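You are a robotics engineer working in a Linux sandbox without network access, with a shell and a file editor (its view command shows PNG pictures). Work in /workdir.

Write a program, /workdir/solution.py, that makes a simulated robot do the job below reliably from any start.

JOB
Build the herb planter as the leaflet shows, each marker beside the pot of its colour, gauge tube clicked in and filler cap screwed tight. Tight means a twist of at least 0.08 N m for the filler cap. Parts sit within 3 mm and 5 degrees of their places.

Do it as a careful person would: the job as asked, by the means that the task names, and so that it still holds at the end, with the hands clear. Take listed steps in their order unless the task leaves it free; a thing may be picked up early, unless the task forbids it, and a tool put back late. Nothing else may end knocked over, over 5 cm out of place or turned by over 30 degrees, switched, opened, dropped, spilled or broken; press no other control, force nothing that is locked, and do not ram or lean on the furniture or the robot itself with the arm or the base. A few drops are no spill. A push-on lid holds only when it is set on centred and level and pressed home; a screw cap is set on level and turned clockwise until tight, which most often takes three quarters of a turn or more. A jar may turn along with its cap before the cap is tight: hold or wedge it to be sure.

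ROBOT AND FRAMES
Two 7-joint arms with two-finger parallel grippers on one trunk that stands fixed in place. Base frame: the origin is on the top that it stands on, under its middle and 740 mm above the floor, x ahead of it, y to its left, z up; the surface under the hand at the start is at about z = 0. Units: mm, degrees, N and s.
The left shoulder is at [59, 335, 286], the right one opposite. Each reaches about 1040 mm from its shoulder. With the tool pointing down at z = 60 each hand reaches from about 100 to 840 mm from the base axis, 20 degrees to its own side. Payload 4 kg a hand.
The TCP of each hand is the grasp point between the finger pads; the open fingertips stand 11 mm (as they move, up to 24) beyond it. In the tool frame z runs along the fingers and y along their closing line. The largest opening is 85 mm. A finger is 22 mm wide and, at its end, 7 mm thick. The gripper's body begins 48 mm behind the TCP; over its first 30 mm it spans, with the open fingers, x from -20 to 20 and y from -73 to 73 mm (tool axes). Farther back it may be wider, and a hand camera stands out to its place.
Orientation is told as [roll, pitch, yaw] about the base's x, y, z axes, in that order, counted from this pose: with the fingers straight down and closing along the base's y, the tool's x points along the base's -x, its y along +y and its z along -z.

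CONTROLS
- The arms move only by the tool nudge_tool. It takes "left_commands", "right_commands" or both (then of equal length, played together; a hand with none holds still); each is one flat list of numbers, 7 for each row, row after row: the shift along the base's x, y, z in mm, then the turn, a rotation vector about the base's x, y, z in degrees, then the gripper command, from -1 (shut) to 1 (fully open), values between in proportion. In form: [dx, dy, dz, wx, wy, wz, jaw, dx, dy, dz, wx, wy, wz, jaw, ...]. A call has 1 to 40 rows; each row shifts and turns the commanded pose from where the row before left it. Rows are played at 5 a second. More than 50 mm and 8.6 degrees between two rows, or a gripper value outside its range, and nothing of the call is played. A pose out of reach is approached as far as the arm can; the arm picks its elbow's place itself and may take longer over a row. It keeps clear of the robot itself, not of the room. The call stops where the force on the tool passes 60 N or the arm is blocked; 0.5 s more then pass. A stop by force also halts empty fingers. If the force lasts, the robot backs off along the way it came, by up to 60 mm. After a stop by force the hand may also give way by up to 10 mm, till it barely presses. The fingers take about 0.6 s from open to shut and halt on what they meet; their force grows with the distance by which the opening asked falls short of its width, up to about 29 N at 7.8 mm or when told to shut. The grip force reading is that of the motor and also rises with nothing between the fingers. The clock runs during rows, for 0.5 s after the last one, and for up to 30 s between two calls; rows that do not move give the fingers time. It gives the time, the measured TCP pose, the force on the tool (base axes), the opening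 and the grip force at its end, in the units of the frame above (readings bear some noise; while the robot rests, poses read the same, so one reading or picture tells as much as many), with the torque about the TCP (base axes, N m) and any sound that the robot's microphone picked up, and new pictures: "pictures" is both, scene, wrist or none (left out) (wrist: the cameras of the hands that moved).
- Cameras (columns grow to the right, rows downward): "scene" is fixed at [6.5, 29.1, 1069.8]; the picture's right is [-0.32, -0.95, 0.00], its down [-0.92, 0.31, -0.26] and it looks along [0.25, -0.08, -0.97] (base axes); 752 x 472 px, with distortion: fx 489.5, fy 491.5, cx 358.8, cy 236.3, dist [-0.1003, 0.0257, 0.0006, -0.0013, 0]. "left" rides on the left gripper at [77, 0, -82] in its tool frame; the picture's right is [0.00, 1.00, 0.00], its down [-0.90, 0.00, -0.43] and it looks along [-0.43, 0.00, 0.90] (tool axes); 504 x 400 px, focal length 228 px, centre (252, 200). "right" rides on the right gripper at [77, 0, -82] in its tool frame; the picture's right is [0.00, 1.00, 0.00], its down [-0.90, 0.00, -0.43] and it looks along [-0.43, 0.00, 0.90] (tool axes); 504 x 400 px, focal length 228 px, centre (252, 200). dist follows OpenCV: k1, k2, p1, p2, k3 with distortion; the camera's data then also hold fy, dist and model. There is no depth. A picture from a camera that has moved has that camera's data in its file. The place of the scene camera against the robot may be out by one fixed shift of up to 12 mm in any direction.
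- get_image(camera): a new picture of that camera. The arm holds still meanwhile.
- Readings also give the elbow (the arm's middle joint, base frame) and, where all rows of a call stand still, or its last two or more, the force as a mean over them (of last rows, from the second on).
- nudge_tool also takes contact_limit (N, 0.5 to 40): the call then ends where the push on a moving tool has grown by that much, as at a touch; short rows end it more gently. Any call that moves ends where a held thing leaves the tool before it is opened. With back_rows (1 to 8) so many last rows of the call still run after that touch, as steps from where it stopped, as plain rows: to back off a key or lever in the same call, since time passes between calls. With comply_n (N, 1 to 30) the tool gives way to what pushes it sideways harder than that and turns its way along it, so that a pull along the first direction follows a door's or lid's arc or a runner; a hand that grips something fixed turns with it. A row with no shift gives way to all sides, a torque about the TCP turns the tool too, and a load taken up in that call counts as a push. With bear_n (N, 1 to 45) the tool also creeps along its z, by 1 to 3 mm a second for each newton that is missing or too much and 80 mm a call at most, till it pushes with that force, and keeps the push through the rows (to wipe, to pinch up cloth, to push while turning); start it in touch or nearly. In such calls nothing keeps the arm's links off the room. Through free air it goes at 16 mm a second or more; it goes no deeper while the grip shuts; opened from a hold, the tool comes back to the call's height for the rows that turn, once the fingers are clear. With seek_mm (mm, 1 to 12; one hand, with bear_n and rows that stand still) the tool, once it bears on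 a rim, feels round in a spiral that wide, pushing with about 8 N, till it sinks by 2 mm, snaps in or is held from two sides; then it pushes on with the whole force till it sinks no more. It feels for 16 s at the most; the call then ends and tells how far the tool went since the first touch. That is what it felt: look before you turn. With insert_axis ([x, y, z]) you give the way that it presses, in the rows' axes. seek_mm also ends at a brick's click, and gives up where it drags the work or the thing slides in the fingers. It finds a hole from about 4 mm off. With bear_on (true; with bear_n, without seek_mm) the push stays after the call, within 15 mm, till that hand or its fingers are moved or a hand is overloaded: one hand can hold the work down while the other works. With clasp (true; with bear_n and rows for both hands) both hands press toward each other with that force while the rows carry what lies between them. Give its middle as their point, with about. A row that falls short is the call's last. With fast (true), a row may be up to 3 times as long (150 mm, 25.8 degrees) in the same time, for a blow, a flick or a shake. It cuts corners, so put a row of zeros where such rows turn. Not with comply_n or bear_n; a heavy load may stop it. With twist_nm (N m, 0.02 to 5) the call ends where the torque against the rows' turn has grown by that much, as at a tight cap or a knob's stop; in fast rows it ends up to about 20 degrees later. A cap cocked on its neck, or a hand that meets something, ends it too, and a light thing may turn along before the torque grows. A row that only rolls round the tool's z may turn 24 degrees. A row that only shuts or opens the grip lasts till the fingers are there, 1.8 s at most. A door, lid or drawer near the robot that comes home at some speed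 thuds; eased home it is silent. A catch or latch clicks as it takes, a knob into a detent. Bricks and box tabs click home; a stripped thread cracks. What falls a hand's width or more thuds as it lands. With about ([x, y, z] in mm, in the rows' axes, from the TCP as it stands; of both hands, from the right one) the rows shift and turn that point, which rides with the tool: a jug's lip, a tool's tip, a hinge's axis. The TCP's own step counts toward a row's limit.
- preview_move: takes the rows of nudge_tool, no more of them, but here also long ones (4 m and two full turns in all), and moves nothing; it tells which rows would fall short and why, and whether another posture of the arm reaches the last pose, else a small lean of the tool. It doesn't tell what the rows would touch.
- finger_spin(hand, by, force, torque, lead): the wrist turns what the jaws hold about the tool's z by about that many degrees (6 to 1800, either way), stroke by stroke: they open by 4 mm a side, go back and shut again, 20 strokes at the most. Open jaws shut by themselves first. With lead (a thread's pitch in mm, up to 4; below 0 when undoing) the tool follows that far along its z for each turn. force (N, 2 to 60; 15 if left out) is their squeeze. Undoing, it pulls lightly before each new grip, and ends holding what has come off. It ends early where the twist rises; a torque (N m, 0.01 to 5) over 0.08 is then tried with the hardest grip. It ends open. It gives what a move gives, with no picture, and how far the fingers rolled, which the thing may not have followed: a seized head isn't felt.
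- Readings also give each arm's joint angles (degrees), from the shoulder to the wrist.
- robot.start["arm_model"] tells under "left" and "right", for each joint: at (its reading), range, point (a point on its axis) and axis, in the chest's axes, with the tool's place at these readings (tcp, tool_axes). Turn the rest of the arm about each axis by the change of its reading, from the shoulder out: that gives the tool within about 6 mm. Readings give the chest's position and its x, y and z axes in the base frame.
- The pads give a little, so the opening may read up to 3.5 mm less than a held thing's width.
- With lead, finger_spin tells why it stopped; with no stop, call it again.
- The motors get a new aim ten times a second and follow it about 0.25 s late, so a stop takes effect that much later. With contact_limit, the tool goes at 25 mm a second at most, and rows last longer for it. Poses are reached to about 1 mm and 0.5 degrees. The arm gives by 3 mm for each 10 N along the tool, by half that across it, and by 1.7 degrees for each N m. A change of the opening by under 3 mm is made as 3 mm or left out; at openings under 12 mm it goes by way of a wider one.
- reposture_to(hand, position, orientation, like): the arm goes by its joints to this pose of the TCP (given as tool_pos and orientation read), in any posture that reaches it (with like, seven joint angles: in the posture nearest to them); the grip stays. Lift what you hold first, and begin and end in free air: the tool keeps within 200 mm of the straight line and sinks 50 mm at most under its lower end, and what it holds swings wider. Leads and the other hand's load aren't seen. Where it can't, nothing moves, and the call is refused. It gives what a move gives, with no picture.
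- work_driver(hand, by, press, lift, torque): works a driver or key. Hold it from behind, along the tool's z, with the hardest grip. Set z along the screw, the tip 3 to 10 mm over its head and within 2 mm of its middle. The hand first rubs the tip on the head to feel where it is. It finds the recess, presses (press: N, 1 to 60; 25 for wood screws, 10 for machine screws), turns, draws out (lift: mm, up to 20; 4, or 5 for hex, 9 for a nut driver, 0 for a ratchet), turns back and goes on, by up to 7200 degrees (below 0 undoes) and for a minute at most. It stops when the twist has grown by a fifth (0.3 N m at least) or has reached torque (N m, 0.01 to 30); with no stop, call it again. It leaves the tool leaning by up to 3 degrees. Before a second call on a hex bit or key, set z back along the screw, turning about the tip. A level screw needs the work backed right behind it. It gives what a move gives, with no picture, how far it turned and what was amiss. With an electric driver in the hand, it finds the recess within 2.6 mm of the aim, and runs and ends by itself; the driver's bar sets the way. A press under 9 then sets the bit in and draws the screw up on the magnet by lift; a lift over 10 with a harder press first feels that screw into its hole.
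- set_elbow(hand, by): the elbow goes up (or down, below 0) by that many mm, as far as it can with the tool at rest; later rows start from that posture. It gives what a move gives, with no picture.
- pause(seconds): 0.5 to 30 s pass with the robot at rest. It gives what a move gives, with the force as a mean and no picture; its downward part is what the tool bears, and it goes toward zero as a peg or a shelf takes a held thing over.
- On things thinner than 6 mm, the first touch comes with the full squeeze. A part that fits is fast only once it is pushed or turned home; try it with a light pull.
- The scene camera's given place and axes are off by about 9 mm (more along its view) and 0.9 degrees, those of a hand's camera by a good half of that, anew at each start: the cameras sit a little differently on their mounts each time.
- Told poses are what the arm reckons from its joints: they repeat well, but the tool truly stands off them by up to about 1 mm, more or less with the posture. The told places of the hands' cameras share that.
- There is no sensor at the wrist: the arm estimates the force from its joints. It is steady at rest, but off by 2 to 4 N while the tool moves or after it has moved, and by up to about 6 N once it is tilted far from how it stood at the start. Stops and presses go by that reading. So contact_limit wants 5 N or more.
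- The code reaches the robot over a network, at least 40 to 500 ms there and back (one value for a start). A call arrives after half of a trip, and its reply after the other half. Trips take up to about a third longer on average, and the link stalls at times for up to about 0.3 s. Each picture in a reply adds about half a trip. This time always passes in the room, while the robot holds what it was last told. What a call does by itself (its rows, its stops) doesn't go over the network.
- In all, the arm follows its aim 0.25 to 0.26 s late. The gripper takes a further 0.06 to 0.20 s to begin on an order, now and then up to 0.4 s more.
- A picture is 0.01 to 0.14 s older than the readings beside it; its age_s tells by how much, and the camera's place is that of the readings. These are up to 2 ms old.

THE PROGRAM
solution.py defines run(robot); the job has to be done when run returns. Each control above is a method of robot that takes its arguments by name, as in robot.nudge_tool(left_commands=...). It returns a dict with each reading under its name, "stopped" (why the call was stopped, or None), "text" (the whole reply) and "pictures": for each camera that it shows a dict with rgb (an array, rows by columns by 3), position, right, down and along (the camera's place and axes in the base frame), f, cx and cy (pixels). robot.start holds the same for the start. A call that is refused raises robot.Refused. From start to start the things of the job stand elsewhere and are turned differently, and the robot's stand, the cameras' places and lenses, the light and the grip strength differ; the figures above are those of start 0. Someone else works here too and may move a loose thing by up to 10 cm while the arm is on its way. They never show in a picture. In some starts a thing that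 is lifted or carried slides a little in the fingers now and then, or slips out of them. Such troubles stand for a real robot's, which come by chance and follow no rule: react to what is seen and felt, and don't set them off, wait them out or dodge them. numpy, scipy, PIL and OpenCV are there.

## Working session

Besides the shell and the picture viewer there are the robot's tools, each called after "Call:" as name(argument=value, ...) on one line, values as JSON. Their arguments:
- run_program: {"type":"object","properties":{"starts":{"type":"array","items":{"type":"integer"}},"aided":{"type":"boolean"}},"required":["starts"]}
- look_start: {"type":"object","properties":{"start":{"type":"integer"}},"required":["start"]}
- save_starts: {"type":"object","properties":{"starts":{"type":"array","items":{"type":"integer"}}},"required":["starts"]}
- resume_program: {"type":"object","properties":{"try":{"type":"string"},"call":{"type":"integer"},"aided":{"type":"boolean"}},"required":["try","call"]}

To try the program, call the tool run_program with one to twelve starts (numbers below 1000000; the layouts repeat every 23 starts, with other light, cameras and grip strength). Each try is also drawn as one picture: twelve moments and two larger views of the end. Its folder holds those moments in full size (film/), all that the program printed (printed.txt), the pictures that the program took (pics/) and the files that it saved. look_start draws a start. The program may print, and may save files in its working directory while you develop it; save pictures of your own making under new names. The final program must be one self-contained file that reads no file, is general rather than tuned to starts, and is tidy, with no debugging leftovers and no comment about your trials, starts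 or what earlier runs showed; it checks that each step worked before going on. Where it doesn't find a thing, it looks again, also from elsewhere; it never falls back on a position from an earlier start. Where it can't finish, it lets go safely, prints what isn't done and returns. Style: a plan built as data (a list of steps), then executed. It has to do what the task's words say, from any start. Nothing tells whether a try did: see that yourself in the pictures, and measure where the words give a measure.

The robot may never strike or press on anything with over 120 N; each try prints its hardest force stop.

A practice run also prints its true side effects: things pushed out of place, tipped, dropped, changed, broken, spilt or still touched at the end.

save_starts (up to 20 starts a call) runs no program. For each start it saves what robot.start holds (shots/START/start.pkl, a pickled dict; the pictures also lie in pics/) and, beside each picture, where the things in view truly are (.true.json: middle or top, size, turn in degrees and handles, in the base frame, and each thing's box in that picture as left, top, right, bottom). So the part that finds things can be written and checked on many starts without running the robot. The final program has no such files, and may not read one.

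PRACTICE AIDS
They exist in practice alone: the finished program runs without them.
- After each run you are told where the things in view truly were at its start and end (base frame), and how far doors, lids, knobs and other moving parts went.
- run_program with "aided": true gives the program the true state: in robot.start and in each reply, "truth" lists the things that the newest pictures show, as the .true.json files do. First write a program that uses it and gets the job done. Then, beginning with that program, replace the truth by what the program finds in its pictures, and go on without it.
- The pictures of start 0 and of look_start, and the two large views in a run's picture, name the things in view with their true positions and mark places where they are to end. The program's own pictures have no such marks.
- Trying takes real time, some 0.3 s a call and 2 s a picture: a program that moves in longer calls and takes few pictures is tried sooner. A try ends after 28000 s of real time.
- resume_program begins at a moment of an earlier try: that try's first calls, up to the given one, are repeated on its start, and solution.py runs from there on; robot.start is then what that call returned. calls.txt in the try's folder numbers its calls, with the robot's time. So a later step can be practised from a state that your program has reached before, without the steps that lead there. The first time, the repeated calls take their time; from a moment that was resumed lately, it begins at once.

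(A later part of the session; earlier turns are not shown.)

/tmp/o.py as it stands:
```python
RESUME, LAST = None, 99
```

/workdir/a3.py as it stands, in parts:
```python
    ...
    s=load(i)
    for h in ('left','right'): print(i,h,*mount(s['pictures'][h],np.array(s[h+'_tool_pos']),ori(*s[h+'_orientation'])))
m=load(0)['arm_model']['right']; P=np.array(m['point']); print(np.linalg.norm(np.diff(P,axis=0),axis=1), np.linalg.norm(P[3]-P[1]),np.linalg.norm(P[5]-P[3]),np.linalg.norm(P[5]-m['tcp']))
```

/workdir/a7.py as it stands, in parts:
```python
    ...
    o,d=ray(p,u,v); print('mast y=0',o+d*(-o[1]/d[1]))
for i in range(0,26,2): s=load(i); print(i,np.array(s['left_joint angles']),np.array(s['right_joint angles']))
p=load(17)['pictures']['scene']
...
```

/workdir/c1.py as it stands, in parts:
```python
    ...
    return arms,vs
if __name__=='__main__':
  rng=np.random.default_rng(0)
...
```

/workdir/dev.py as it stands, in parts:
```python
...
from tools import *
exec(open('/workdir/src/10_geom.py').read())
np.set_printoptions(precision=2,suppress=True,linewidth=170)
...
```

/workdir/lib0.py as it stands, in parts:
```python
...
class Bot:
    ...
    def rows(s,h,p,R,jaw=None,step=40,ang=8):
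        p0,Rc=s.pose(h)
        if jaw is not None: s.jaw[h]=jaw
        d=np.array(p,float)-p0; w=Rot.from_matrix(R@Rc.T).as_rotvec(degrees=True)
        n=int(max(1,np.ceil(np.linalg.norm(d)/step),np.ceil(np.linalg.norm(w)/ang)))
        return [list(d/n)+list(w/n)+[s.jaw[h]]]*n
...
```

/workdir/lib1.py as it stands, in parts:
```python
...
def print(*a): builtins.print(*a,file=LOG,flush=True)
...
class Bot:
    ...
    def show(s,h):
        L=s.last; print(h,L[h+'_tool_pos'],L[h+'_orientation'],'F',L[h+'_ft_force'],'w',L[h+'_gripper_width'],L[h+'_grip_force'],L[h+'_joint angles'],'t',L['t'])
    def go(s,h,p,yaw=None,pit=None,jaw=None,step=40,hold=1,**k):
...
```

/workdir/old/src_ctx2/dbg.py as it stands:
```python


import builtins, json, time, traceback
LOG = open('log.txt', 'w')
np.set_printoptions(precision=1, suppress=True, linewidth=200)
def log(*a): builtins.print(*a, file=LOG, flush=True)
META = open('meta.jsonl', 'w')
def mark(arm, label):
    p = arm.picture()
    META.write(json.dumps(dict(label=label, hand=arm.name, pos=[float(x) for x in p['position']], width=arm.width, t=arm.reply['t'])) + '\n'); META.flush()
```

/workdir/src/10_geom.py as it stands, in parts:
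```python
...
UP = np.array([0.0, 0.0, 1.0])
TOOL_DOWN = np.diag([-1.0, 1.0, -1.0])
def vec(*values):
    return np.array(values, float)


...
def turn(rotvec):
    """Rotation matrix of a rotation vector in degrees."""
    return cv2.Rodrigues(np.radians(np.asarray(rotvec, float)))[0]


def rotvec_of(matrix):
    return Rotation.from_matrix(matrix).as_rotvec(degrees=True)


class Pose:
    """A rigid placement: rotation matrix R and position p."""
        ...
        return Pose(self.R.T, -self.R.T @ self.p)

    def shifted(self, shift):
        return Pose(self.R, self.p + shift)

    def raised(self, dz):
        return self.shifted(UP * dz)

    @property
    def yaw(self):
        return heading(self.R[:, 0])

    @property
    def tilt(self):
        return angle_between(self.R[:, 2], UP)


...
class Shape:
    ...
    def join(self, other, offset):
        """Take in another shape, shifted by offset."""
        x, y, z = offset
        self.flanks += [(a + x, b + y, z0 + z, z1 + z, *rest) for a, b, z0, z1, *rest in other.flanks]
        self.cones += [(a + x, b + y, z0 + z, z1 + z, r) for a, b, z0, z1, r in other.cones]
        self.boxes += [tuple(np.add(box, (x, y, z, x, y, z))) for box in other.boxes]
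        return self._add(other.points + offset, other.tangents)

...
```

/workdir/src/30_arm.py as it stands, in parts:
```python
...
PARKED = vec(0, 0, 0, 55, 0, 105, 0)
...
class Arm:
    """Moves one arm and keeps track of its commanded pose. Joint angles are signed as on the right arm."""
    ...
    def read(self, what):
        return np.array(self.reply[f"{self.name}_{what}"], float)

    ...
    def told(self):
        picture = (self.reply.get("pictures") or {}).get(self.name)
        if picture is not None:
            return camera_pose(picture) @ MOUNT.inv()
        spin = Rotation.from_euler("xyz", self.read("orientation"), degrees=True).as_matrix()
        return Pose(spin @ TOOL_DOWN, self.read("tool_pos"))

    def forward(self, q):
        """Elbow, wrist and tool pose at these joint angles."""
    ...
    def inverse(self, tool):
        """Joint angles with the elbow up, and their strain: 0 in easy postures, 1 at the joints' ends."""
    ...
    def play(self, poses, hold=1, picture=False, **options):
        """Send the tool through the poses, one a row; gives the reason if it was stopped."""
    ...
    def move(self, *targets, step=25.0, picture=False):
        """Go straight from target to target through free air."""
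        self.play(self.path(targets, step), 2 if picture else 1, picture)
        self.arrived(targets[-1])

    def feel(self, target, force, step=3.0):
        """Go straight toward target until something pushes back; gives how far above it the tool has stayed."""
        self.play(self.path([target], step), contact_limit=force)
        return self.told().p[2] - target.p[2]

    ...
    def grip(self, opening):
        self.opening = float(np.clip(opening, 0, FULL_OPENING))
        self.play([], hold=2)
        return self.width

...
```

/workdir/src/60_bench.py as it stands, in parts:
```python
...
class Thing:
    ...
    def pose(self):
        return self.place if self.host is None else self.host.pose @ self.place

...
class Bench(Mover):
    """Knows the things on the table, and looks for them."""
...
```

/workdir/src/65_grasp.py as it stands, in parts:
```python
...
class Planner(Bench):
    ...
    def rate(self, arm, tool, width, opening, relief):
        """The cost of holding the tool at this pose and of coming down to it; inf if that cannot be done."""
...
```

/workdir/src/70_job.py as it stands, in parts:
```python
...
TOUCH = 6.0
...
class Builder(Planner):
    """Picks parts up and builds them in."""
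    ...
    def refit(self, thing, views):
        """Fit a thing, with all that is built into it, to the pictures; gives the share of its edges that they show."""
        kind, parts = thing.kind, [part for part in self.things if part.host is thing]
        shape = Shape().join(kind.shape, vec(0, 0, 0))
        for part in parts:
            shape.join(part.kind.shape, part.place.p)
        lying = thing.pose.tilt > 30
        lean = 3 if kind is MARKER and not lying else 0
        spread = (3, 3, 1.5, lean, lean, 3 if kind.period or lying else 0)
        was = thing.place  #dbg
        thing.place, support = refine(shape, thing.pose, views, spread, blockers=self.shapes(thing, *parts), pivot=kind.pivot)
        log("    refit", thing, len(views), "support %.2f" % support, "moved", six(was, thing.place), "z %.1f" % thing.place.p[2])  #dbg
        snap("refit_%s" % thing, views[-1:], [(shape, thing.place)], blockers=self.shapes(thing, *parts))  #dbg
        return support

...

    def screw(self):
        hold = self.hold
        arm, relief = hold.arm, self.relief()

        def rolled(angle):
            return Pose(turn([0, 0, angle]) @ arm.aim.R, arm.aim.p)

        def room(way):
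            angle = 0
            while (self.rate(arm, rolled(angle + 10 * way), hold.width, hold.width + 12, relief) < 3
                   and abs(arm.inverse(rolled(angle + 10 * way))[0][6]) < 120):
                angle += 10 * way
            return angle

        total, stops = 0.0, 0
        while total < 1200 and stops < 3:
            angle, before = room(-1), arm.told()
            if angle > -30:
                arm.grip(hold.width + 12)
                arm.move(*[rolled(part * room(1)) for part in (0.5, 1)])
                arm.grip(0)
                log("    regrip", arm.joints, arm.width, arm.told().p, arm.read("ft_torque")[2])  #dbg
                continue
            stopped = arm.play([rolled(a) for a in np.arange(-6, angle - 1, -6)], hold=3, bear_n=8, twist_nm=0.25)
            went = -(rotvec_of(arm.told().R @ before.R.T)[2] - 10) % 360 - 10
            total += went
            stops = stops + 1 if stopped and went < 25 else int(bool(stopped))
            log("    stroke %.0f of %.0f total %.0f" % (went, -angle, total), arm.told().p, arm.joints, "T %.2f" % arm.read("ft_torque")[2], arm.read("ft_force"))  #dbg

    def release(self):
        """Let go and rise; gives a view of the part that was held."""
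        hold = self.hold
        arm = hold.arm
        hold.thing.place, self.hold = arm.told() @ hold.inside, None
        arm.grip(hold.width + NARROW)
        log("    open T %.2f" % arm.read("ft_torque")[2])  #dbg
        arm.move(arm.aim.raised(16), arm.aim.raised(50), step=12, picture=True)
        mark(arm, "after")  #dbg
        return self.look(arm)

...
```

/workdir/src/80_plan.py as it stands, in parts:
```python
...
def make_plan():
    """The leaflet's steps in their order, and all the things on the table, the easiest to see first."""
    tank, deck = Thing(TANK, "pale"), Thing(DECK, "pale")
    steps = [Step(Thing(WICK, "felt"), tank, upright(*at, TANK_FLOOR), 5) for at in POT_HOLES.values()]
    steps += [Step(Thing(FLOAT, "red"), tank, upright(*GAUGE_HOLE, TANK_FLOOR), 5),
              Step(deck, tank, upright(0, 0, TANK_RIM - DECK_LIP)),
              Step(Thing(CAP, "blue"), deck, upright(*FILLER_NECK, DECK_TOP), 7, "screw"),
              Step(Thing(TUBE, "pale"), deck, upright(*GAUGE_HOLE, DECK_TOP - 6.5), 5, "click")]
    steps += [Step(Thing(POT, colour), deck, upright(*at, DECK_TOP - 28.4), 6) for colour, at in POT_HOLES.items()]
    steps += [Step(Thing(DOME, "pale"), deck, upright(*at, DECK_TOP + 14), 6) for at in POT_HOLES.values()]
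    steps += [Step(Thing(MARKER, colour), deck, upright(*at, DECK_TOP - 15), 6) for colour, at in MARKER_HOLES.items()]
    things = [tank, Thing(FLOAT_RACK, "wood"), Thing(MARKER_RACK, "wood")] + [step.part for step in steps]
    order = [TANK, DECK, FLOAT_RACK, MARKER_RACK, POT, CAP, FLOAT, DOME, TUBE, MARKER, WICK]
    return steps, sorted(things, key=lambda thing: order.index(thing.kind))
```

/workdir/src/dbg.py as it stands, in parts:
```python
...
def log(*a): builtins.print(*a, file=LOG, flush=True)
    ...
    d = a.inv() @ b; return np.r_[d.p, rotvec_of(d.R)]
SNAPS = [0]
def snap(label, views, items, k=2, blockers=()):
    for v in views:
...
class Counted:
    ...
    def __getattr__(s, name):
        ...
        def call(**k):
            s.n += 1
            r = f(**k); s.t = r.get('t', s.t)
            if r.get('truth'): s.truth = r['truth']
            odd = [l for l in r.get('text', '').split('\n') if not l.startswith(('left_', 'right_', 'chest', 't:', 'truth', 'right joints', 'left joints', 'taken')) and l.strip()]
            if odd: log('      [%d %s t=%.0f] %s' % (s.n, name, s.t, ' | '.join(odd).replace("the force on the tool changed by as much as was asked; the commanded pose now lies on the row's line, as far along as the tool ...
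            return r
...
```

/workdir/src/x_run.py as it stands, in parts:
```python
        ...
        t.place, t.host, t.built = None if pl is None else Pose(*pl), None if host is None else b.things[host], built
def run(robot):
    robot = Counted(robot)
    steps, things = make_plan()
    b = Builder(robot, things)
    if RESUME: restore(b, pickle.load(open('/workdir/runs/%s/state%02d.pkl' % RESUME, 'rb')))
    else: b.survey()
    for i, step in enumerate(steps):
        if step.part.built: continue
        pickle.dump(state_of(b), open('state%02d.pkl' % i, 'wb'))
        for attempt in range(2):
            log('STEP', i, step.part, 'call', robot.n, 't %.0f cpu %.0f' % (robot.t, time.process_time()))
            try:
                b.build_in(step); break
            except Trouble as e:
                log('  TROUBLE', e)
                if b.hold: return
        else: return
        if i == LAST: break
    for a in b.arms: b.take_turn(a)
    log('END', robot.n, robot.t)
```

```bash
cd /workdir && cat > /tmp/trim.py <<'E'
L=open('/workdir/runs/014_start0/log.txt').read().split('\n')
open('/workdir/runs/014_start0/log.txt','w').write('\n'.join(l for l in L if 'regrip' not in l))
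E
python3 /tmp/trim.py; grep -n "while " src/[1-9]*.py
python3 - <<'E'
p='/workdir/src/70_job.py'; s=open(p).read()
old=s[s.index("    def screw(self):"):s.index("    def release(self):")]
new='''    def room_to_roll(self, way, relief):
        """By how many degrees the hand can roll about the upright, clockwise (way -1) or back (way 1)."""
        hold = self.hold
        for angle in range(0, 280, 10):
            tool = hold.arm.aim.spun(way * (angle + 10))
            if way * hold.arm.inverse(tool)[0][6] > 125 or self.rate(hold.arm, tool, hold.width, hold.width + 12, relief) > 3:
                break
        return angle

    def screw(self):
        hold = self.hold
        arm, relief = hold.arm, self.relief()
        total, stops = 0.0, 0
        for _ in range(20):
            if self.room_to_roll(-1, relief) < 30:
                arm.grip(hold.width + 12)
                back = self.room_to_roll(1, relief)
                arm.move(arm.aim.spun(back / 2), arm.aim.spun(back))
                arm.grip(0)
                log("    regrip", back, arm.joints, arm.width, arm.told().p, "T %.2f" % arm.read("ft_torque")[2])  #dbg
            angle, before = self.room_to_roll(-1, relief), arm.told()
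            stopped = arm.play([arm.aim.spun(-a) for a in range(6, angle + 1, 6)], hold=3, bear_n=8, twist_nm=0.25)
            went = (10 - rotvec_of(arm.told().R @ before.R.T)[2]) % 360 - 10
            total += went
            stops = stops + 1 if stopped and went < 25 else int(bool(stopped))
            log("    stroke %.0f of %.0f total %.0f" % (went, angle, total), arm.told().p, arm.joints, "T %.2f" % arm.read("ft_torque")[2], arm.read("ft_force"))  #dbg
            if stops >= 4 or total > 900:
                return

'''
s=s.replace(old,new); open(p,'w').write(s)
p='/workdir/src/10_geom.py'; s=open(p).read()
s=s.replace('''    @property
    def yaw(self):''','''    def spun(self, angle):
        """Turned about the upright through its own place."""
        return Pose(turn(UP * angle) @ self.R, self.p)

    @property
    def yaw(self):''')
open(p,'w').write(s)
p='/workdir/src/dbg.py'; s=open(p).read()
s=s.replace("            s.n += 1\n","            s.n += 1\n            if s.n > 1100 or time.time() - T0 > WATCHDOG: log('WATCHDOG', s.n, time.time() - T0); raise SystemExit\n")
s=s.replace("SNAPS = [0]","SNAPS = [0]\nT0, WATCHDOG = time.time(), 2700")
open(p,'w').write(s)
p='/workdir/src/x_run.py'; s=open(p).read()
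s=s.replace("'t %.0f cpu %.0f' % (robot.t, time.process_time())","'t %.0f cpu %.0f real %.0f' % (robot.t, time.process_time(), time.time() - T0)")
s=s.replace("def run(robot):\n","def run(robot):\n    import signal\n    try: signal.alarm(WATCHDOG + 120)\n    except Exception: pass\n")
open(p,'w').write(s)
p='/workdir/src/80_plan.py'; s=open(p).read()
s=s.replace('DECK_TOP), 7, "screw")','DECK_TOP), 8.5, "screw")'); open(p,'w').write(s)
E
cat > dry.py <<'E'
"""kinematic dry run: python3 dry.py RUN STATE  (no pictures; vision is taken as right)"""
import sys,os,pickle,time,glob,subprocess
os.makedirs('/tmp/dry',exist_ok=True); os.chdir('/tmp/dry')
src=''.join(open(f).read() for f in sorted(glob.glob('/workdir/src/[1-9]*.py'))+['/workdir/src/dbg.py','/workdir/src/x_run.py'])
open('/tmp/dry/all.py','w').write(src)
exec(compile(src,'/tmp/dry/all.py','exec'))
snap=mark=told_truth=lambda *a,**k:None
class Fake:
    class Refused(Exception): pass
    def __init__(s):
        s.start={'t':0.}; s.t=0.; s.pose={}; s.w={'left':85.,'right':85.}; s.b=None; s.spun=0; s.worst=0
        s.kin={}
        for h in ('left','right'):
            a=object.__new__(Arm); a.side=1 if h=='left' else -1; a.shoulder=vec(60,330*a.side,285.7); a.signs=vec(-a.side,1,-a.side,1,-a.side,1,-a.side)
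            s.kin[h]=a; s.pose[h]=a.forward(PARKED)[2]
        s.start=s.reply()
    def reply(s,stopped=None):
        r={'t':s.t,'stopped':stopped,'text':'','pictures':{},'sound':'a click'}
        for h,p in s.pose.items():
            q,st=s.kin[h].inverse(p); s.worst=max(s.worst,st)
            r.update({h+'_tool_pos':p.p.copy(),h+'_orientation':Rotation.from_matrix(p.R@TOOL_DOWN).as_euler('xyz',degrees=True),h+'_gripper_width':s.w[h],h+'_joint angles':q*s.kin[h].signs,h+'_ft_force':np.zeros(3),h+'_ft_torque':vec(0,0,0.5*(s.spun>=540 and s.w[h]<45))})
        return r
    def nudge_tool(s,left_commands=None,right_commands=None,**k):
        h='left' if left_commands else 'right'; rows=np.reshape(left_commands or right_commands,(-1,7)); assert 1<=len(rows)<=40
        stopped=None
        for r in rows:
            assert np.linalg.norm(r[:3])<=50 and np.linalg.norm(r[3:6])<=8.6 and abs(r[6])<=1,r
            if 'twist_nm' in k:
                s.spun-=r[5]
                if s.spun>540: stopped='torque'; break
            if 'contact_limit' in k and s.floor is not None and s.pose[h].p[2]+r[2]<s.floor: s.pose[h]=Pose(s.pose[h].R,(*s.pose[h].p[:2],s.floor)); stopped='touch'; break
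            s.pose[h]=Pose(turn(r[3:6])@s.pose[h].R,s.pose[h].p+r[:3]); s.t+=.2
        s.w[h]=max((rows[-1][6]+1)*42.5,s.width if rows[-1][6]<-.99 else 0); s.t+=.9
        return s.reply(stopped)
    def reposture_to(s,hand,position,orientation,like):
        q0=s.kin[hand].inverse(s.pose[hand])[0]
        s.pose[hand]=Pose(Rotation.from_euler('xyz',orientation,degrees=True).as_matrix()@TOOL_DOWN,position)
        s.t+=1.5+np.abs(s.kin[hand].inverse(s.pose[hand])[0]-q0).max()/19
        return s.reply()
    def pause(s,seconds): s.t+=seconds; return s.reply()
class FV:
    def __init__(s,arm): s.arm=arm; s.tool=arm.told()
    def without(s,*a): return s
    def shows(s,p): return np.ones(np.shape(p)[:-1],bool)
refine=lambda shape,pose,*a,**k:(pose,.7)
edge_share=judge=lambda *a,**k:.7
Bench.look=lambda self,arm:FV(arm)
Bench.gather=lambda self,*a,**k:[]
_pick=Builder.pick
def pick(self,hold): self.robot.r.width=hold.width; self.robot.r.floor=None; return _pick(self,hold)
Builder.pick=pick
_feel=Arm.feel
def feel(self,target,force,step=3.): self.robot.r.floor=target.p[2]+4 if force==TOUCH else None; return _feel(self,target,force,step)
Arm.feel=feel
if __name__=='__main__':
  for arg in sys.argv[1:]:
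    run_,_,n=arg.partition(':'); RESUME,LAST=(run_,int(n or 0)),99
    LOG=open('/tmp/dry/%s.txt'%run_,'w'); f=Fake(); t0=time.time(); run(f)
    L=open('/tmp/dry/%s.txt'%run_).read().split('\n')
    cost=[l.split() for l in L if ' cost ' in l and 'goal' not in l]
    print(run_,'%.0fs'%(time.time()-t0),'sim %.0f'%f.t,'strain %.1f'%f.worst,L[-2][:60],' '.join(c[0][0]+c[2][:3] for c in cost))
    for i,l in enumerate(L):
        if 'TROUBLE' in l or 'stand aside' in l: print('    ',[x for x in L[:i] if x.startswith('STEP')][-1].split('call')[0],l.strip())
E
timeout 300 python3 dry.py 014_start0:6 2>&1 | tail -20; grep -E "STEP|cost|stroke|regrip" /tmp/dry/014_start0.txt | cut -c1-150 | head -30
```

```text
src/60_bench.py:12:    place: Pose = None          # in the base frame, or in its host's; None while it is held or not yet seen
src/70_job.py:155:            while (self.rate(arm, rolled(angle + 10 * way), hold.width, hold.width + 12, relief) < 3
src/70_job.py:161:        while total < 1200 and stops < 3:
014_start0 1s sim 148 strain 0.7   TROUBLE no grasp takes the gauge tube to its place l1.7
     STEP 7 gauge tube  TROUBLE no grasp takes the gauge tube to its place
     STEP 7 gauge tube  TROUBLE no grasp takes the gauge tube to its place
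STEP 6 filler cap call 150 t 0 cpu 1 real 0
   left cost 1.71 at [ 445.3 -121.9    0.7] lean 0 opening 60.6
    goal cost 0.15 rise 17 [-71.   54.7   0.   59.3  -0.   66.1 116.1]
    regrip 0 [-71.   54.7   0.   59.3  -0.   66.1 116.1] 40.6 [ 265.  -266.3   92.1] T 0.00
    stroke 0 of 0 total 0 [ 265.  -266.3   92.1] [-71.   54.7   0.   59.3  -0.   66.1 116.1] T 0.00 [0. 0. 0.]
    regrip 0 [-71.   54.7   0.   59.3  -0.   66.1 116.1] 40.6 [ 265.  -266.3   92.1] T 0.00
    stroke 0 of 0 total 0 [ 265.  -266.3   92.1] [-71.   54.7   0.   59.3  -0.   66.1 116.1] T 0.00 [0. 0. 0.]
    regrip 0 [-71.   54.7   0.   59.3  -0.   66.1 116.1] 40.6 [ 265.  -266.3   92.1] T 0.00
    stroke 0 of 0 total 0 [ 265.  -266.3   92.1] [-71.   54.7   0.   59.3  -0.   66.1 116.1] T 0.00 [0. 0. 0.]
    regrip 0 [-71.   54.7   0.   59.3  -0.   66.1 116.1] 40.6 [ 265.  -266.3   92.1] T 0.00
    stroke 0 of 0 total 0 [ 265.  -266.3   92.1] [-71.   54.7   0.   59.3  -0.   66.1 116.1] T 0.00 [0. 0. 0.]
    regrip 0 [-71.   54.7   0.   59.3  -0.   66.1 116.1] 40.6 [ 265.  -266.3   92.1] T 0.00
    stroke 0 of 0 total 0 [ 265.  -266.3   92.1] [-71.   54.7   0.   59.3  -0.   66.1 116.1] T 0.00 [0. 0. 0.]
    regrip 0 [-71.   54.7   0.   59.3  -0.   66.1 116.1] 40.6 [ 265.  -266.3   92.1] T 0.00
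    stroke 0 of 0 total 0 [ 265.  -266.3   92.1] [-71.   54.7   0.   59.3  -0.   66.1 116.1] T 0.00 [0. 0. 0.]
    regrip 0 [-71.   54.7   0.   59.3  -0.   66.1 116.1] 40.6 [ 265.  -266.3   92.1] T 0.00
    stroke 0 of 0 total 0 [ 265.  -266.3   92.1] [-71.   54.7   0.   59.3  -0.   66.1 116.1] T 0.00 [0. 0. 0.]
    regrip 0 [-71.   54.7   0.   59.3  -0.   66.1 116.1] 40.6 [ 265.  -266.3   92.1] T 0.00
    stroke 0 of 0 total 0 [ 265.  -266.3   92.1] [-71.   54.7   0.   59.3  -0.   66.1 116.1] T 0.00 [0. 0. 0.]
    regrip 0 [-71.   54.7   0.   59.3  -0.   66.1 116.1] 40.6 [ 265.  -266.3   92.1] T 0.00
    stroke 0 of 0 total 0 [ 265.  -266.3   92.1] [-71.   54.7   0.   59.3  -0.   66.1 116.1] T 0.00 [0. 0. 0.]
    regrip 0 [-71.   54.7   0.   59.3  -0.   66.1 116.1] 40.6 [ 265.  -266.3   92.1] T 0.00
    stroke 0 of 0 total 0 [ 265.  -266.3   92.1] [-71.   54.7   0.   59.3  -0.   66.1 116.1] T 0.00 [0. 0. 0.]
    regrip 0 [-71.   54.7   0.   59.3  -0.   66.1 116.1] 40.6 [ 265.  -266.3   92.1] T 0.00
    stroke 0 of 0 total 0 [ 265.  -266.3   92.1] [-71.   54.7   0.   59.3  -0.   66.1 116.1] T 0.00 [0. 0. 0.]
    regrip 0 [-71.   54.7   0.   59.3  -0.   66.1 116.1] 40.6 [ 265.  -266.3   92.1] T 0.00
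    stroke 0 of 0 total 0 [ 265.  -266.3   92.1] [-71.   54.7   0.   59.3  -0.   66.1 116.1] T 0.00 [0. 0. 0.]
    regrip 0 [-71.   54.7   0.   59.3  -0.   66.1 116.1] 40.6 [ 265.  -266.3   92.1] T 0.00
    stroke 0 of 0 total 0 [ 265.  -266.3   92.1] [-71.   54.7   0.   59.3  -0.   66.1 116.1] T 0.00 [0. 0. 0.]
    regrip 0 [-71.   54.7   0.   59.3  -0.   66.1 116.1] 40.6 [ 265.  -266.3   92.1] T 0.00
```

```bash
cd /workdir; ls; ls src; wc -l src/*; cat mk.sh
```

```text
__pycache__
a1.py
a2.py
a3.py
a4.py
a5.py
a6.py
a7.py
b1.py
b2.py
b3.py
b4.py
b5.py
b6.py
b7.py
b8.py
b9.py
c1.py
dev.py
dims.py
dry.py
lib0.py
lib1.py
mk.sh
off.py
old
ov.py
pics
runs
runs_io.py
shots
solution.py
src
start0
tools.py
v
10_geom.py
20_parts.py
30_arm.py
35_hand.py
40_sight.py
45_search.py
50_room.py
55_table.py
60_bench.py
65_grasp.py
70_job.py
80_plan.py
dbg.py
old_30_arm.txt
x_high.py
x_mech.py
x_mech2.py
x_mechlib.py
x_run.py
x_survey.py
x_survey2.py
  189 src/10_geom.py
  109 src/20_parts.py
  143 src/30_arm.py
   34 src/35_hand.py
  272 src/40_sight.py
   71 src/45_search.py
  119 src/50_room.py
   13 src/55_table.py
  144 src/60_bench.py
  111 src/65_grasp.py
  207 src/70_job.py
   27 src/80_plan.py
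   44 src/dbg.py
  177 src/old_30_arm.txt
   35 src/x_high.py
   48 src/x_mech.py
   14 src/x_mech2.py
   29 src/x_mechlib.py
   34 src/x_run.py
   40 src/x_survey.py
   36 src/x_survey2.py
 1896 total
#!/bin/sh
# ./mk.sh [extra files]: development build;  ./mk.sh final: clean build
cd /workdir
if [ "$1" = final ]; then
  cat src/[1-9]*.py | python3 -c "
import sys,re
for l in sys.stdin:
    m=re.match(r'(\s*).*#dbg(?::(.*))?$',l)
    if not m: sys.stdout.write(l)
    elif m.group(2): sys.stdout.write(m.group(1)+m.group(2)+'\n')
" > solution.py
else cat src/[1-9]*.py src/dbg.py "$@" > solution.py; fi
python3 -m py_compile solution.py
```

```bash
cd /workdir; cat src/10_geom.py src/20_parts.py
```

```text
import copy
import functools
import itertools
from dataclasses import dataclass

import cv2
import numpy as np
from scipy import ndimage
from scipy.spatial.transform import Rotation

# ---------------------------------------------------------------- frames

UP = np.array([0.0, 0.0, 1.0])
TOOL_DOWN = np.diag([-1.0, 1.0, -1.0])


def vec(*values):
    return np.array(values, float)


def unit(v):
    return v / np.maximum(np.linalg.norm(v, axis=-1, keepdims=True), 1e-9)


def wrap(angle, period=360.0):
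    return (angle + period / 2) % period - period / 2


def heading(v):
    return float(np.degrees(np.arctan2(v[1], v[0])))


def angle_between(a, b):
    return float(np.degrees(np.arccos(np.clip(unit(a) @ unit(b), -1, 1))))


def turn(rotvec):
    """Rotation matrix of a rotation vector in degrees."""
    return cv2.Rodrigues(np.radians(np.asarray(rotvec, float)))[0]


def rotvec_of(matrix):
    return Rotation.from_matrix(matrix).as_rotvec(degrees=True)


class Pose:
    """A rigid placement: rotation matrix R and position p."""

    def __init__(self, R=None, p=(0, 0, 0)):
        self.R = np.eye(3) if R is None else np.asarray(R, float)
        self.p = np.asarray(p, float)

    def __matmul__(self, other):
        return Pose(self.R @ other.R, self.R @ other.p + self.p)

    def __call__(self, points):
        return np.asarray(points, float) @ self.R.T + self.p

    def inv(self):
        return Pose(self.R.T, -self.R.T @ self.p)

    def shifted(self, shift):
        return Pose(self.R, self.p + shift)

    def raised(self, dz):
        return self.shifted(UP * dz)

    def spun(self, angle):
        """Turned about the upright through its own place."""
        return Pose(turn(UP * angle) @ self.R, self.p)

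    @property
    def yaw(self):
        return heading(self.R[:, 0])

    @property
    def tilt(self):
        return angle_between(self.R[:, 2], UP)


def upright(x, y, z=0.0, yaw=0.0):
    return Pose(turn([0, 0, yaw]), (x, y, z))


def tool_pose(p, yaw, pitch=0.0):
    """Fingers down, leaned about their closing line by pitch, then turned by yaw."""
    return Pose(turn([0, 0, yaw]) @ turn([0, pitch, 0]) @ TOOL_DOWN, p)


# ---------------------------------------------------------------- shapes

class Shape:
    """A part as upright cones and boxes, with the edges that a camera can see of it."""

    def __init__(self, step=3.0):
        self.step = step
        self.cones, self.boxes, self.flanks = [], [], []
        self.points, self.tangents = np.zeros((0, 3)), np.zeros((0, 3))

    def _add(self, points, tangents):
        self.points = np.vstack([self.points, points])
        self.tangents = np.vstack([self.tangents, tangents])
        return self

    def ring(self, r, z, at=(0, 0), count=None):
        count = count or int(np.clip(2 * np.pi * r / self.step, 16, 48))
        a = np.arange(count) * 2 * np.pi / count
        c, s = np.cos(a), np.sin(a)
        return self._add(np.c_[at[0] + r * c, at[1] + r * s, z + 0 * a], np.c_[-s, c, 0 * a])

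    def line(self, a, b, count=None):
        a, b = vec(*a), vec(*b)
        count = count or int(np.clip(np.linalg.norm(b - a) / self.step, 2, 36))
        t = (np.arange(count)[:, None] + 1.0) / (count + 1)
        return self._add(a + t * (b - a), np.tile(unit(b - a), (count, 1)))

    def rectangle(self, hx, hy, z, at=(0, 0), corner=0.0):
        x, y = at
        for s in (-1, 1):
            self.line((x - hx + corner, y + s * hy, z), (x + hx - corner, y + s * hy, z))
            self.line((x + s * hx, y - hy + corner, z), (x + s * hx, y + hy - corner, z))
        return self

    def cone(self, z0, z1, r0, r1=None, at=(0, 0), rings=(True, True), solid=True, edges=True):
        r1 = r0 if r1 is None else r1
        self.flanks.append((*at, z0, z1, r0, r1, int(np.clip(round((z1 - z0) / self.step), 1, 16)) * edges))
        if solid:
            self.cones.append((*at, z0, z1, min(r0, r1)))
        for wanted, r, z in zip(rings, (r0, r1), (z0, z1)):
            if wanted:
                self.ring(r, z, at)
        return self

    def box(self, z0, z1, hx, hy, at=(0, 0), edges=True):
        x, y = at
        self.boxes.append((x - hx, y - hy, z0, x + hx, y + hy, z1))
        if edges:
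            self.rectangle(hx, hy, z0, at).rectangle(hx, hy, z1, at)
            for sx in (-hx, hx):
                for sy in (-hy, hy):
                    self.line((x + sx, y + sy, z0), (x + sx, y + sy, z1))
        return self

    def join(self, other, offset):
        """Take in another shape, shifted by offset."""
        x, y, z = offset
        self.flanks += [(a + x, b + y, z0 + z, z1 + z, *rest) for a, b, z0, z1, *rest in other.flanks]
        self.cones += [(a + x, b + y, z0 + z, z1 + z, r) for a, b, z0, z1, r in other.cones]
        self.boxes += [tuple(np.add(box, (x, y, z, x, y, z))) for box in other.boxes]
        return self._add(other.points + offset, other.tangents)

    def lumps(self):
        """Points round each of the shape's cones and boxes."""
        a = np.arange(16) * np.pi / 8
        cones = [np.vstack([np.c_[x + r * np.cos(a), y + r * np.sin(a), z + 0 * a] for z, r in ((z0, r0), (z1, r1))])
                 for x, y, z0, z1, r0, r1, _ in self.flanks]
        return cones + [np.array(list(itertools.product(*zip(box[:3], box[3:])))) for box in self.boxes]

    def outline(self, eye):
        """Edge points and their directions as seen from eye, all in the part's frame."""
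        points, tangents = [self.points], [self.tangents]
        for x, y, z0, z1, r0, r1, count in self.flanks:
            slope = (r1 - r0) / (z1 - z0)
            away = max(np.hypot(eye[0] - x, eye[1] - y), 1e-6)
            half = np.arccos(np.clip((r0 + slope * (eye[2] - z0)) / away, -1, 1))
            z = z0 + (np.arange(count) + 0.5) * (z1 - z0) / max(count, 1)
            r = r0 + slope * (z - z0)
            for a in np.arctan2(eye[1] - y, eye[0] - x) + vec(-half, half):
                points.append(np.c_[x + r * np.cos(a), y + r * np.sin(a), z])
                tangents.append(np.tile(unit(vec(slope * np.cos(a), slope * np.sin(a), 1)), (count, 1)))
        return np.vstack(points), np.vstack(tangents)

    def hides(self, points, eye, skin=0.25):
        """Which points the solids hide from eye, all in the part's frame."""
        ray = eye - points
        ray = np.where(np.abs(ray) < 1e-6, 1e-6, ray)
        hidden = np.zeros(len(points), bool)
        for box in self.boxes:
            a, b = (vec(*box[:3]) + skin - points) / ray, (vec(*box[3:]) - skin - points) / ray
            hidden |= np.maximum(np.minimum(a, b).max(1), 0) < np.minimum(np.maximum(a, b).min(1), 1)
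        flat = (ray[:, :2] ** 2).sum(1)
        for x, y, z0, z1, r in self.cones:
            off = points[:, :2] - (x, y)
            mid = -(off * ray[:, :2]).sum(1) / flat
            reach = np.sqrt(np.maximum(mid ** 2 - ((off ** 2).sum(1) - (r - skin) ** 2) / flat, 0))
            a, b = (z0 + skin - points[:, 2]) / ray[:, 2], (z1 - skin - points[:, 2]) / ray[:, 2]
            hidden |= (np.maximum(np.maximum(np.minimum(a, b), mid - reach), 0)
                       < np.minimum(np.minimum(np.maximum(a, b), mid + reach), 1))
        return hidden


# ---------------------------------------------------------------- the planter, as the leaflet shows it

POT_HOLES = {"green": (-70, 40), "purple": (10, 40), "yellow": (-70, -40), "orange": (10, -40)}
MARKER_HOLES = {"green": (-34, 73), "purple": (46, 73), "yellow": (-34, -73), "orange": (46, -73)}
GAUGE_HOLE, FILLER_NECK = (78, 45), (78, -40)
TANK_FLOOR, SOCKET_TOP, TANK_RIM, DECK_LIP, DECK_TOP = 4.0, 16.0, 60.0, 7.0, 12.0


def tank_shape():
    shape = Shape(6).rectangle(115, 88, TANK_RIM, corner=8).rectangle(112.4, 85.4, TANK_RIM, corner=8)
    shape.rectangle(115, 88, 0, corner=8).box(0, TANK_FLOOR, 112, 85, edges=False)
    for side in (-1, 1):
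        shape.box(0, TANK_RIM, 1.3, 88, (side * 113.7, 0), False).box(0, TANK_RIM, 115, 1.3, (0, side * 86.7), False)
    shape.step = 3
    for at, bore in [(at, 6.55) for at in POT_HOLES.values()] + [(GAUGE_HOLE, 10.0)]:
        shape.cone(TANK_FLOOR, SOCKET_TOP, bore + 2.9, at=at).ring(bore, SOCKET_TOP, at)
    return shape


def deck_shape():
    shape = Shape(5).rectangle(115, 88, DECK_TOP, corner=8).box(0, DECK_TOP, 115, 88, edges=False)
    for at in POT_HOLES.values():
        shape.ring(24.7, DECK_TOP, at)
    for at in MARKER_HOLES.values():
        shape.ring(3.4, DECK_TOP, at, 10)
    shape.ring(11.3, DECK_TOP, GAUGE_HOLE).cone(DECK_TOP, 22, 14.8, at=FILLER_NECK, rings=(False, True))
    return shape.ring(12.1, 22, FILLER_NECK).box(DECK_TOP, 32, 45, 6, edges=False)


def leaflet_shape():
    shape = Shape(10)
    for a, b in (((0, -212, 0), (0, 212, 0)), ((0, -212, 298), (0, 212, 298)),
                 ((0, -212, 0), (0, -212, 298)), ((0, 212, 0), (0, 212, 298))):
        shape.line(a, b)
    for z in range(0, 298, 10):
        shape.box(z, z + 10, 4, 214, (4, 0), False)
    return shape


def circle(r, z, count=8):
    a = np.arange(count) * 2 * np.pi / count
    return np.c_[r * np.cos(a), r * np.sin(a), z + 0 * a]


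def on_axis(*heights):
    return np.outer(heights, UP)


def patch(xs, ys, z):
    return vec(*[(x, y, z) for x in xs for y in ys])


@dataclass
class Grip:
    """How the fingers take a part. They close along its y when it stands and along its x when it lies."""
    width: float
    tips: float                                 # how far down the standing part the fingertips go
    leans: tuple = (0, 12, -12, 25, -25)
    offsets: tuple = (0,)                       # places along the part's x
    lying_width: float = 0
    lying_at: float = 0                         # place along the lying part


@dataclass(eq=False)
class Kind:
    """What is known of a sort of part. Its frame has its origin under its foot and z up along it."""
    name: str
    shape: Shape
    core: float                 # height of the point by which it is looked for
    spots: np.ndarray           # points that show its colour
    sure: float                 # score from which it counts as seen
    step: float                 # mm between the places tried in a search
    period: float = 0           # turn about z after which it looks the same; 0 if round
    lying: tuple = ()           # (tilt, height of the core) of each way it may lie
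    grip: Grip = None

    @property
    def pivot(self):
        return UP * self.core


LEAFLET = leaflet_shape()
TABLE = Shape(25).rectangle(405, 600, 0)
STAND = Shape().cone(0, 100, 52).box(60, 125, 98, 28, (-8, 0)).cone(0, 260, 50, at=(60, 330)).cone(0, 260, 50, at=(60, -330))

TANK = Kind("tank", tank_shape(), 60, patch((-100, -50, 0, 50, 100), (-74, 0, 74), 60), 0.35, 6, 360)
DECK = Kind("deck", deck_shape(), 12, patch((-105, -30, 50, 105), (-78, -8, 8, 78), 12), 0.3, 6, 360,
            grip=Grip(12, 16, (0, 10, -10, 20, -20, 30, -30)))
FLOAT_RACK = Kind("float rack", Shape(6).box(0, 14, 125, 24.7), 14, patch(range(-112, 113, 32), (-17, 17), 14), 0.3, 5, 180)
MARKER_RACK = Kind("marker rack", Shape(6).box(0, 19, 111, 15.7), 19, patch(range(-98, 99, 28), (-9, 9), 19), 0.3, 5, 180)
WICK = Kind("wick", Shape(2.5).cone(1, 44.5, 6), 30, on_axis(15, 25, 35, 42), 0.28, 2, lying=((90, 6),),
            grip=Grip(12, 26, lying_width=12, lying_at=33))
FLOAT = Kind("float", Shape(2.5).cone(0, 19, 9).cone(19, 25, 9, 3, rings=(False, False)).cone(25, 79.6, 2.8, rings=(False, True)),
             58, on_axis(40, 50, 60, 70, 77), 0.3, 2, lying=((90, 9),), grip=Grip(5.6, 60, lying_width=5.6, lying_at=45))
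CAP = Kind("filler cap", Shape(3).cone(0, 15.3, 20.3), 8, circle(13, 12), 0.35, 3, grip=Grip(40.6, 4.5, (0, 12, -12)))
TUBE = Kind("gauge tube", Shape(2.5).cone(0, 6.5, 9.4, 10.5, rings=(True, False)).cone(6.5, 10.2, 14.7)
            .cone(10.2, 56, 10.3, rings=(False, False)).cone(56, 64.4, 10.6), 33, on_axis(4, 9, 20, 33, 45, 60), 0.42, 2.5,
            lying=((95.2, 13.2),), grip=Grip(21, 44, lying_width=20.4, lying_at=40))
POT = Kind("pot", Shape(4).cone(0, 28.4, 19.7, 25, rings=(True, False)).cone(28.4, 46.2, 28.5).ring(25.2, 46.2)
           .cone(46.2, 71, 14, rings=(False, False), solid=False, edges=False), 30, circle(27, 45, 12), 0.35, 3, grip=Grip(57, 34))
DOME = Kind("dome", Shape(3).cone(0, 36.5, 24.2, rings=(True, False), solid=False)
            .cone(36.5, 44.5, 24.2, 15.5, rings=(False, False), solid=False).cone(44.5, 57, 6.8),
            25, np.vstack([circle(14, 20, 6), on_axis(50, 56)]), 0.42, 2.5, grip=Grip(13.6, 46))
MARKER = Kind("marker", Shape(2).cone(0, 15, 2.8, rings=(True, False)).cone(15, 17.5, 5.5)
              .cone(17.5, 37.4, 2.8, rings=(False, False)).box(37.4, 54.4, 14.8, 2.4), 46,
              vec((-10, 0, 47), (10, 0, 47), (0, 0, 42), (0, 0, 52), (0, 0, 28), (0, 0, 16)), 0.3, 2, 180, ((94, 3.5),),
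              Grip(4.8, 40, offsets=(0, 4, -4), lying_width=29.6, lying_at=46))
```

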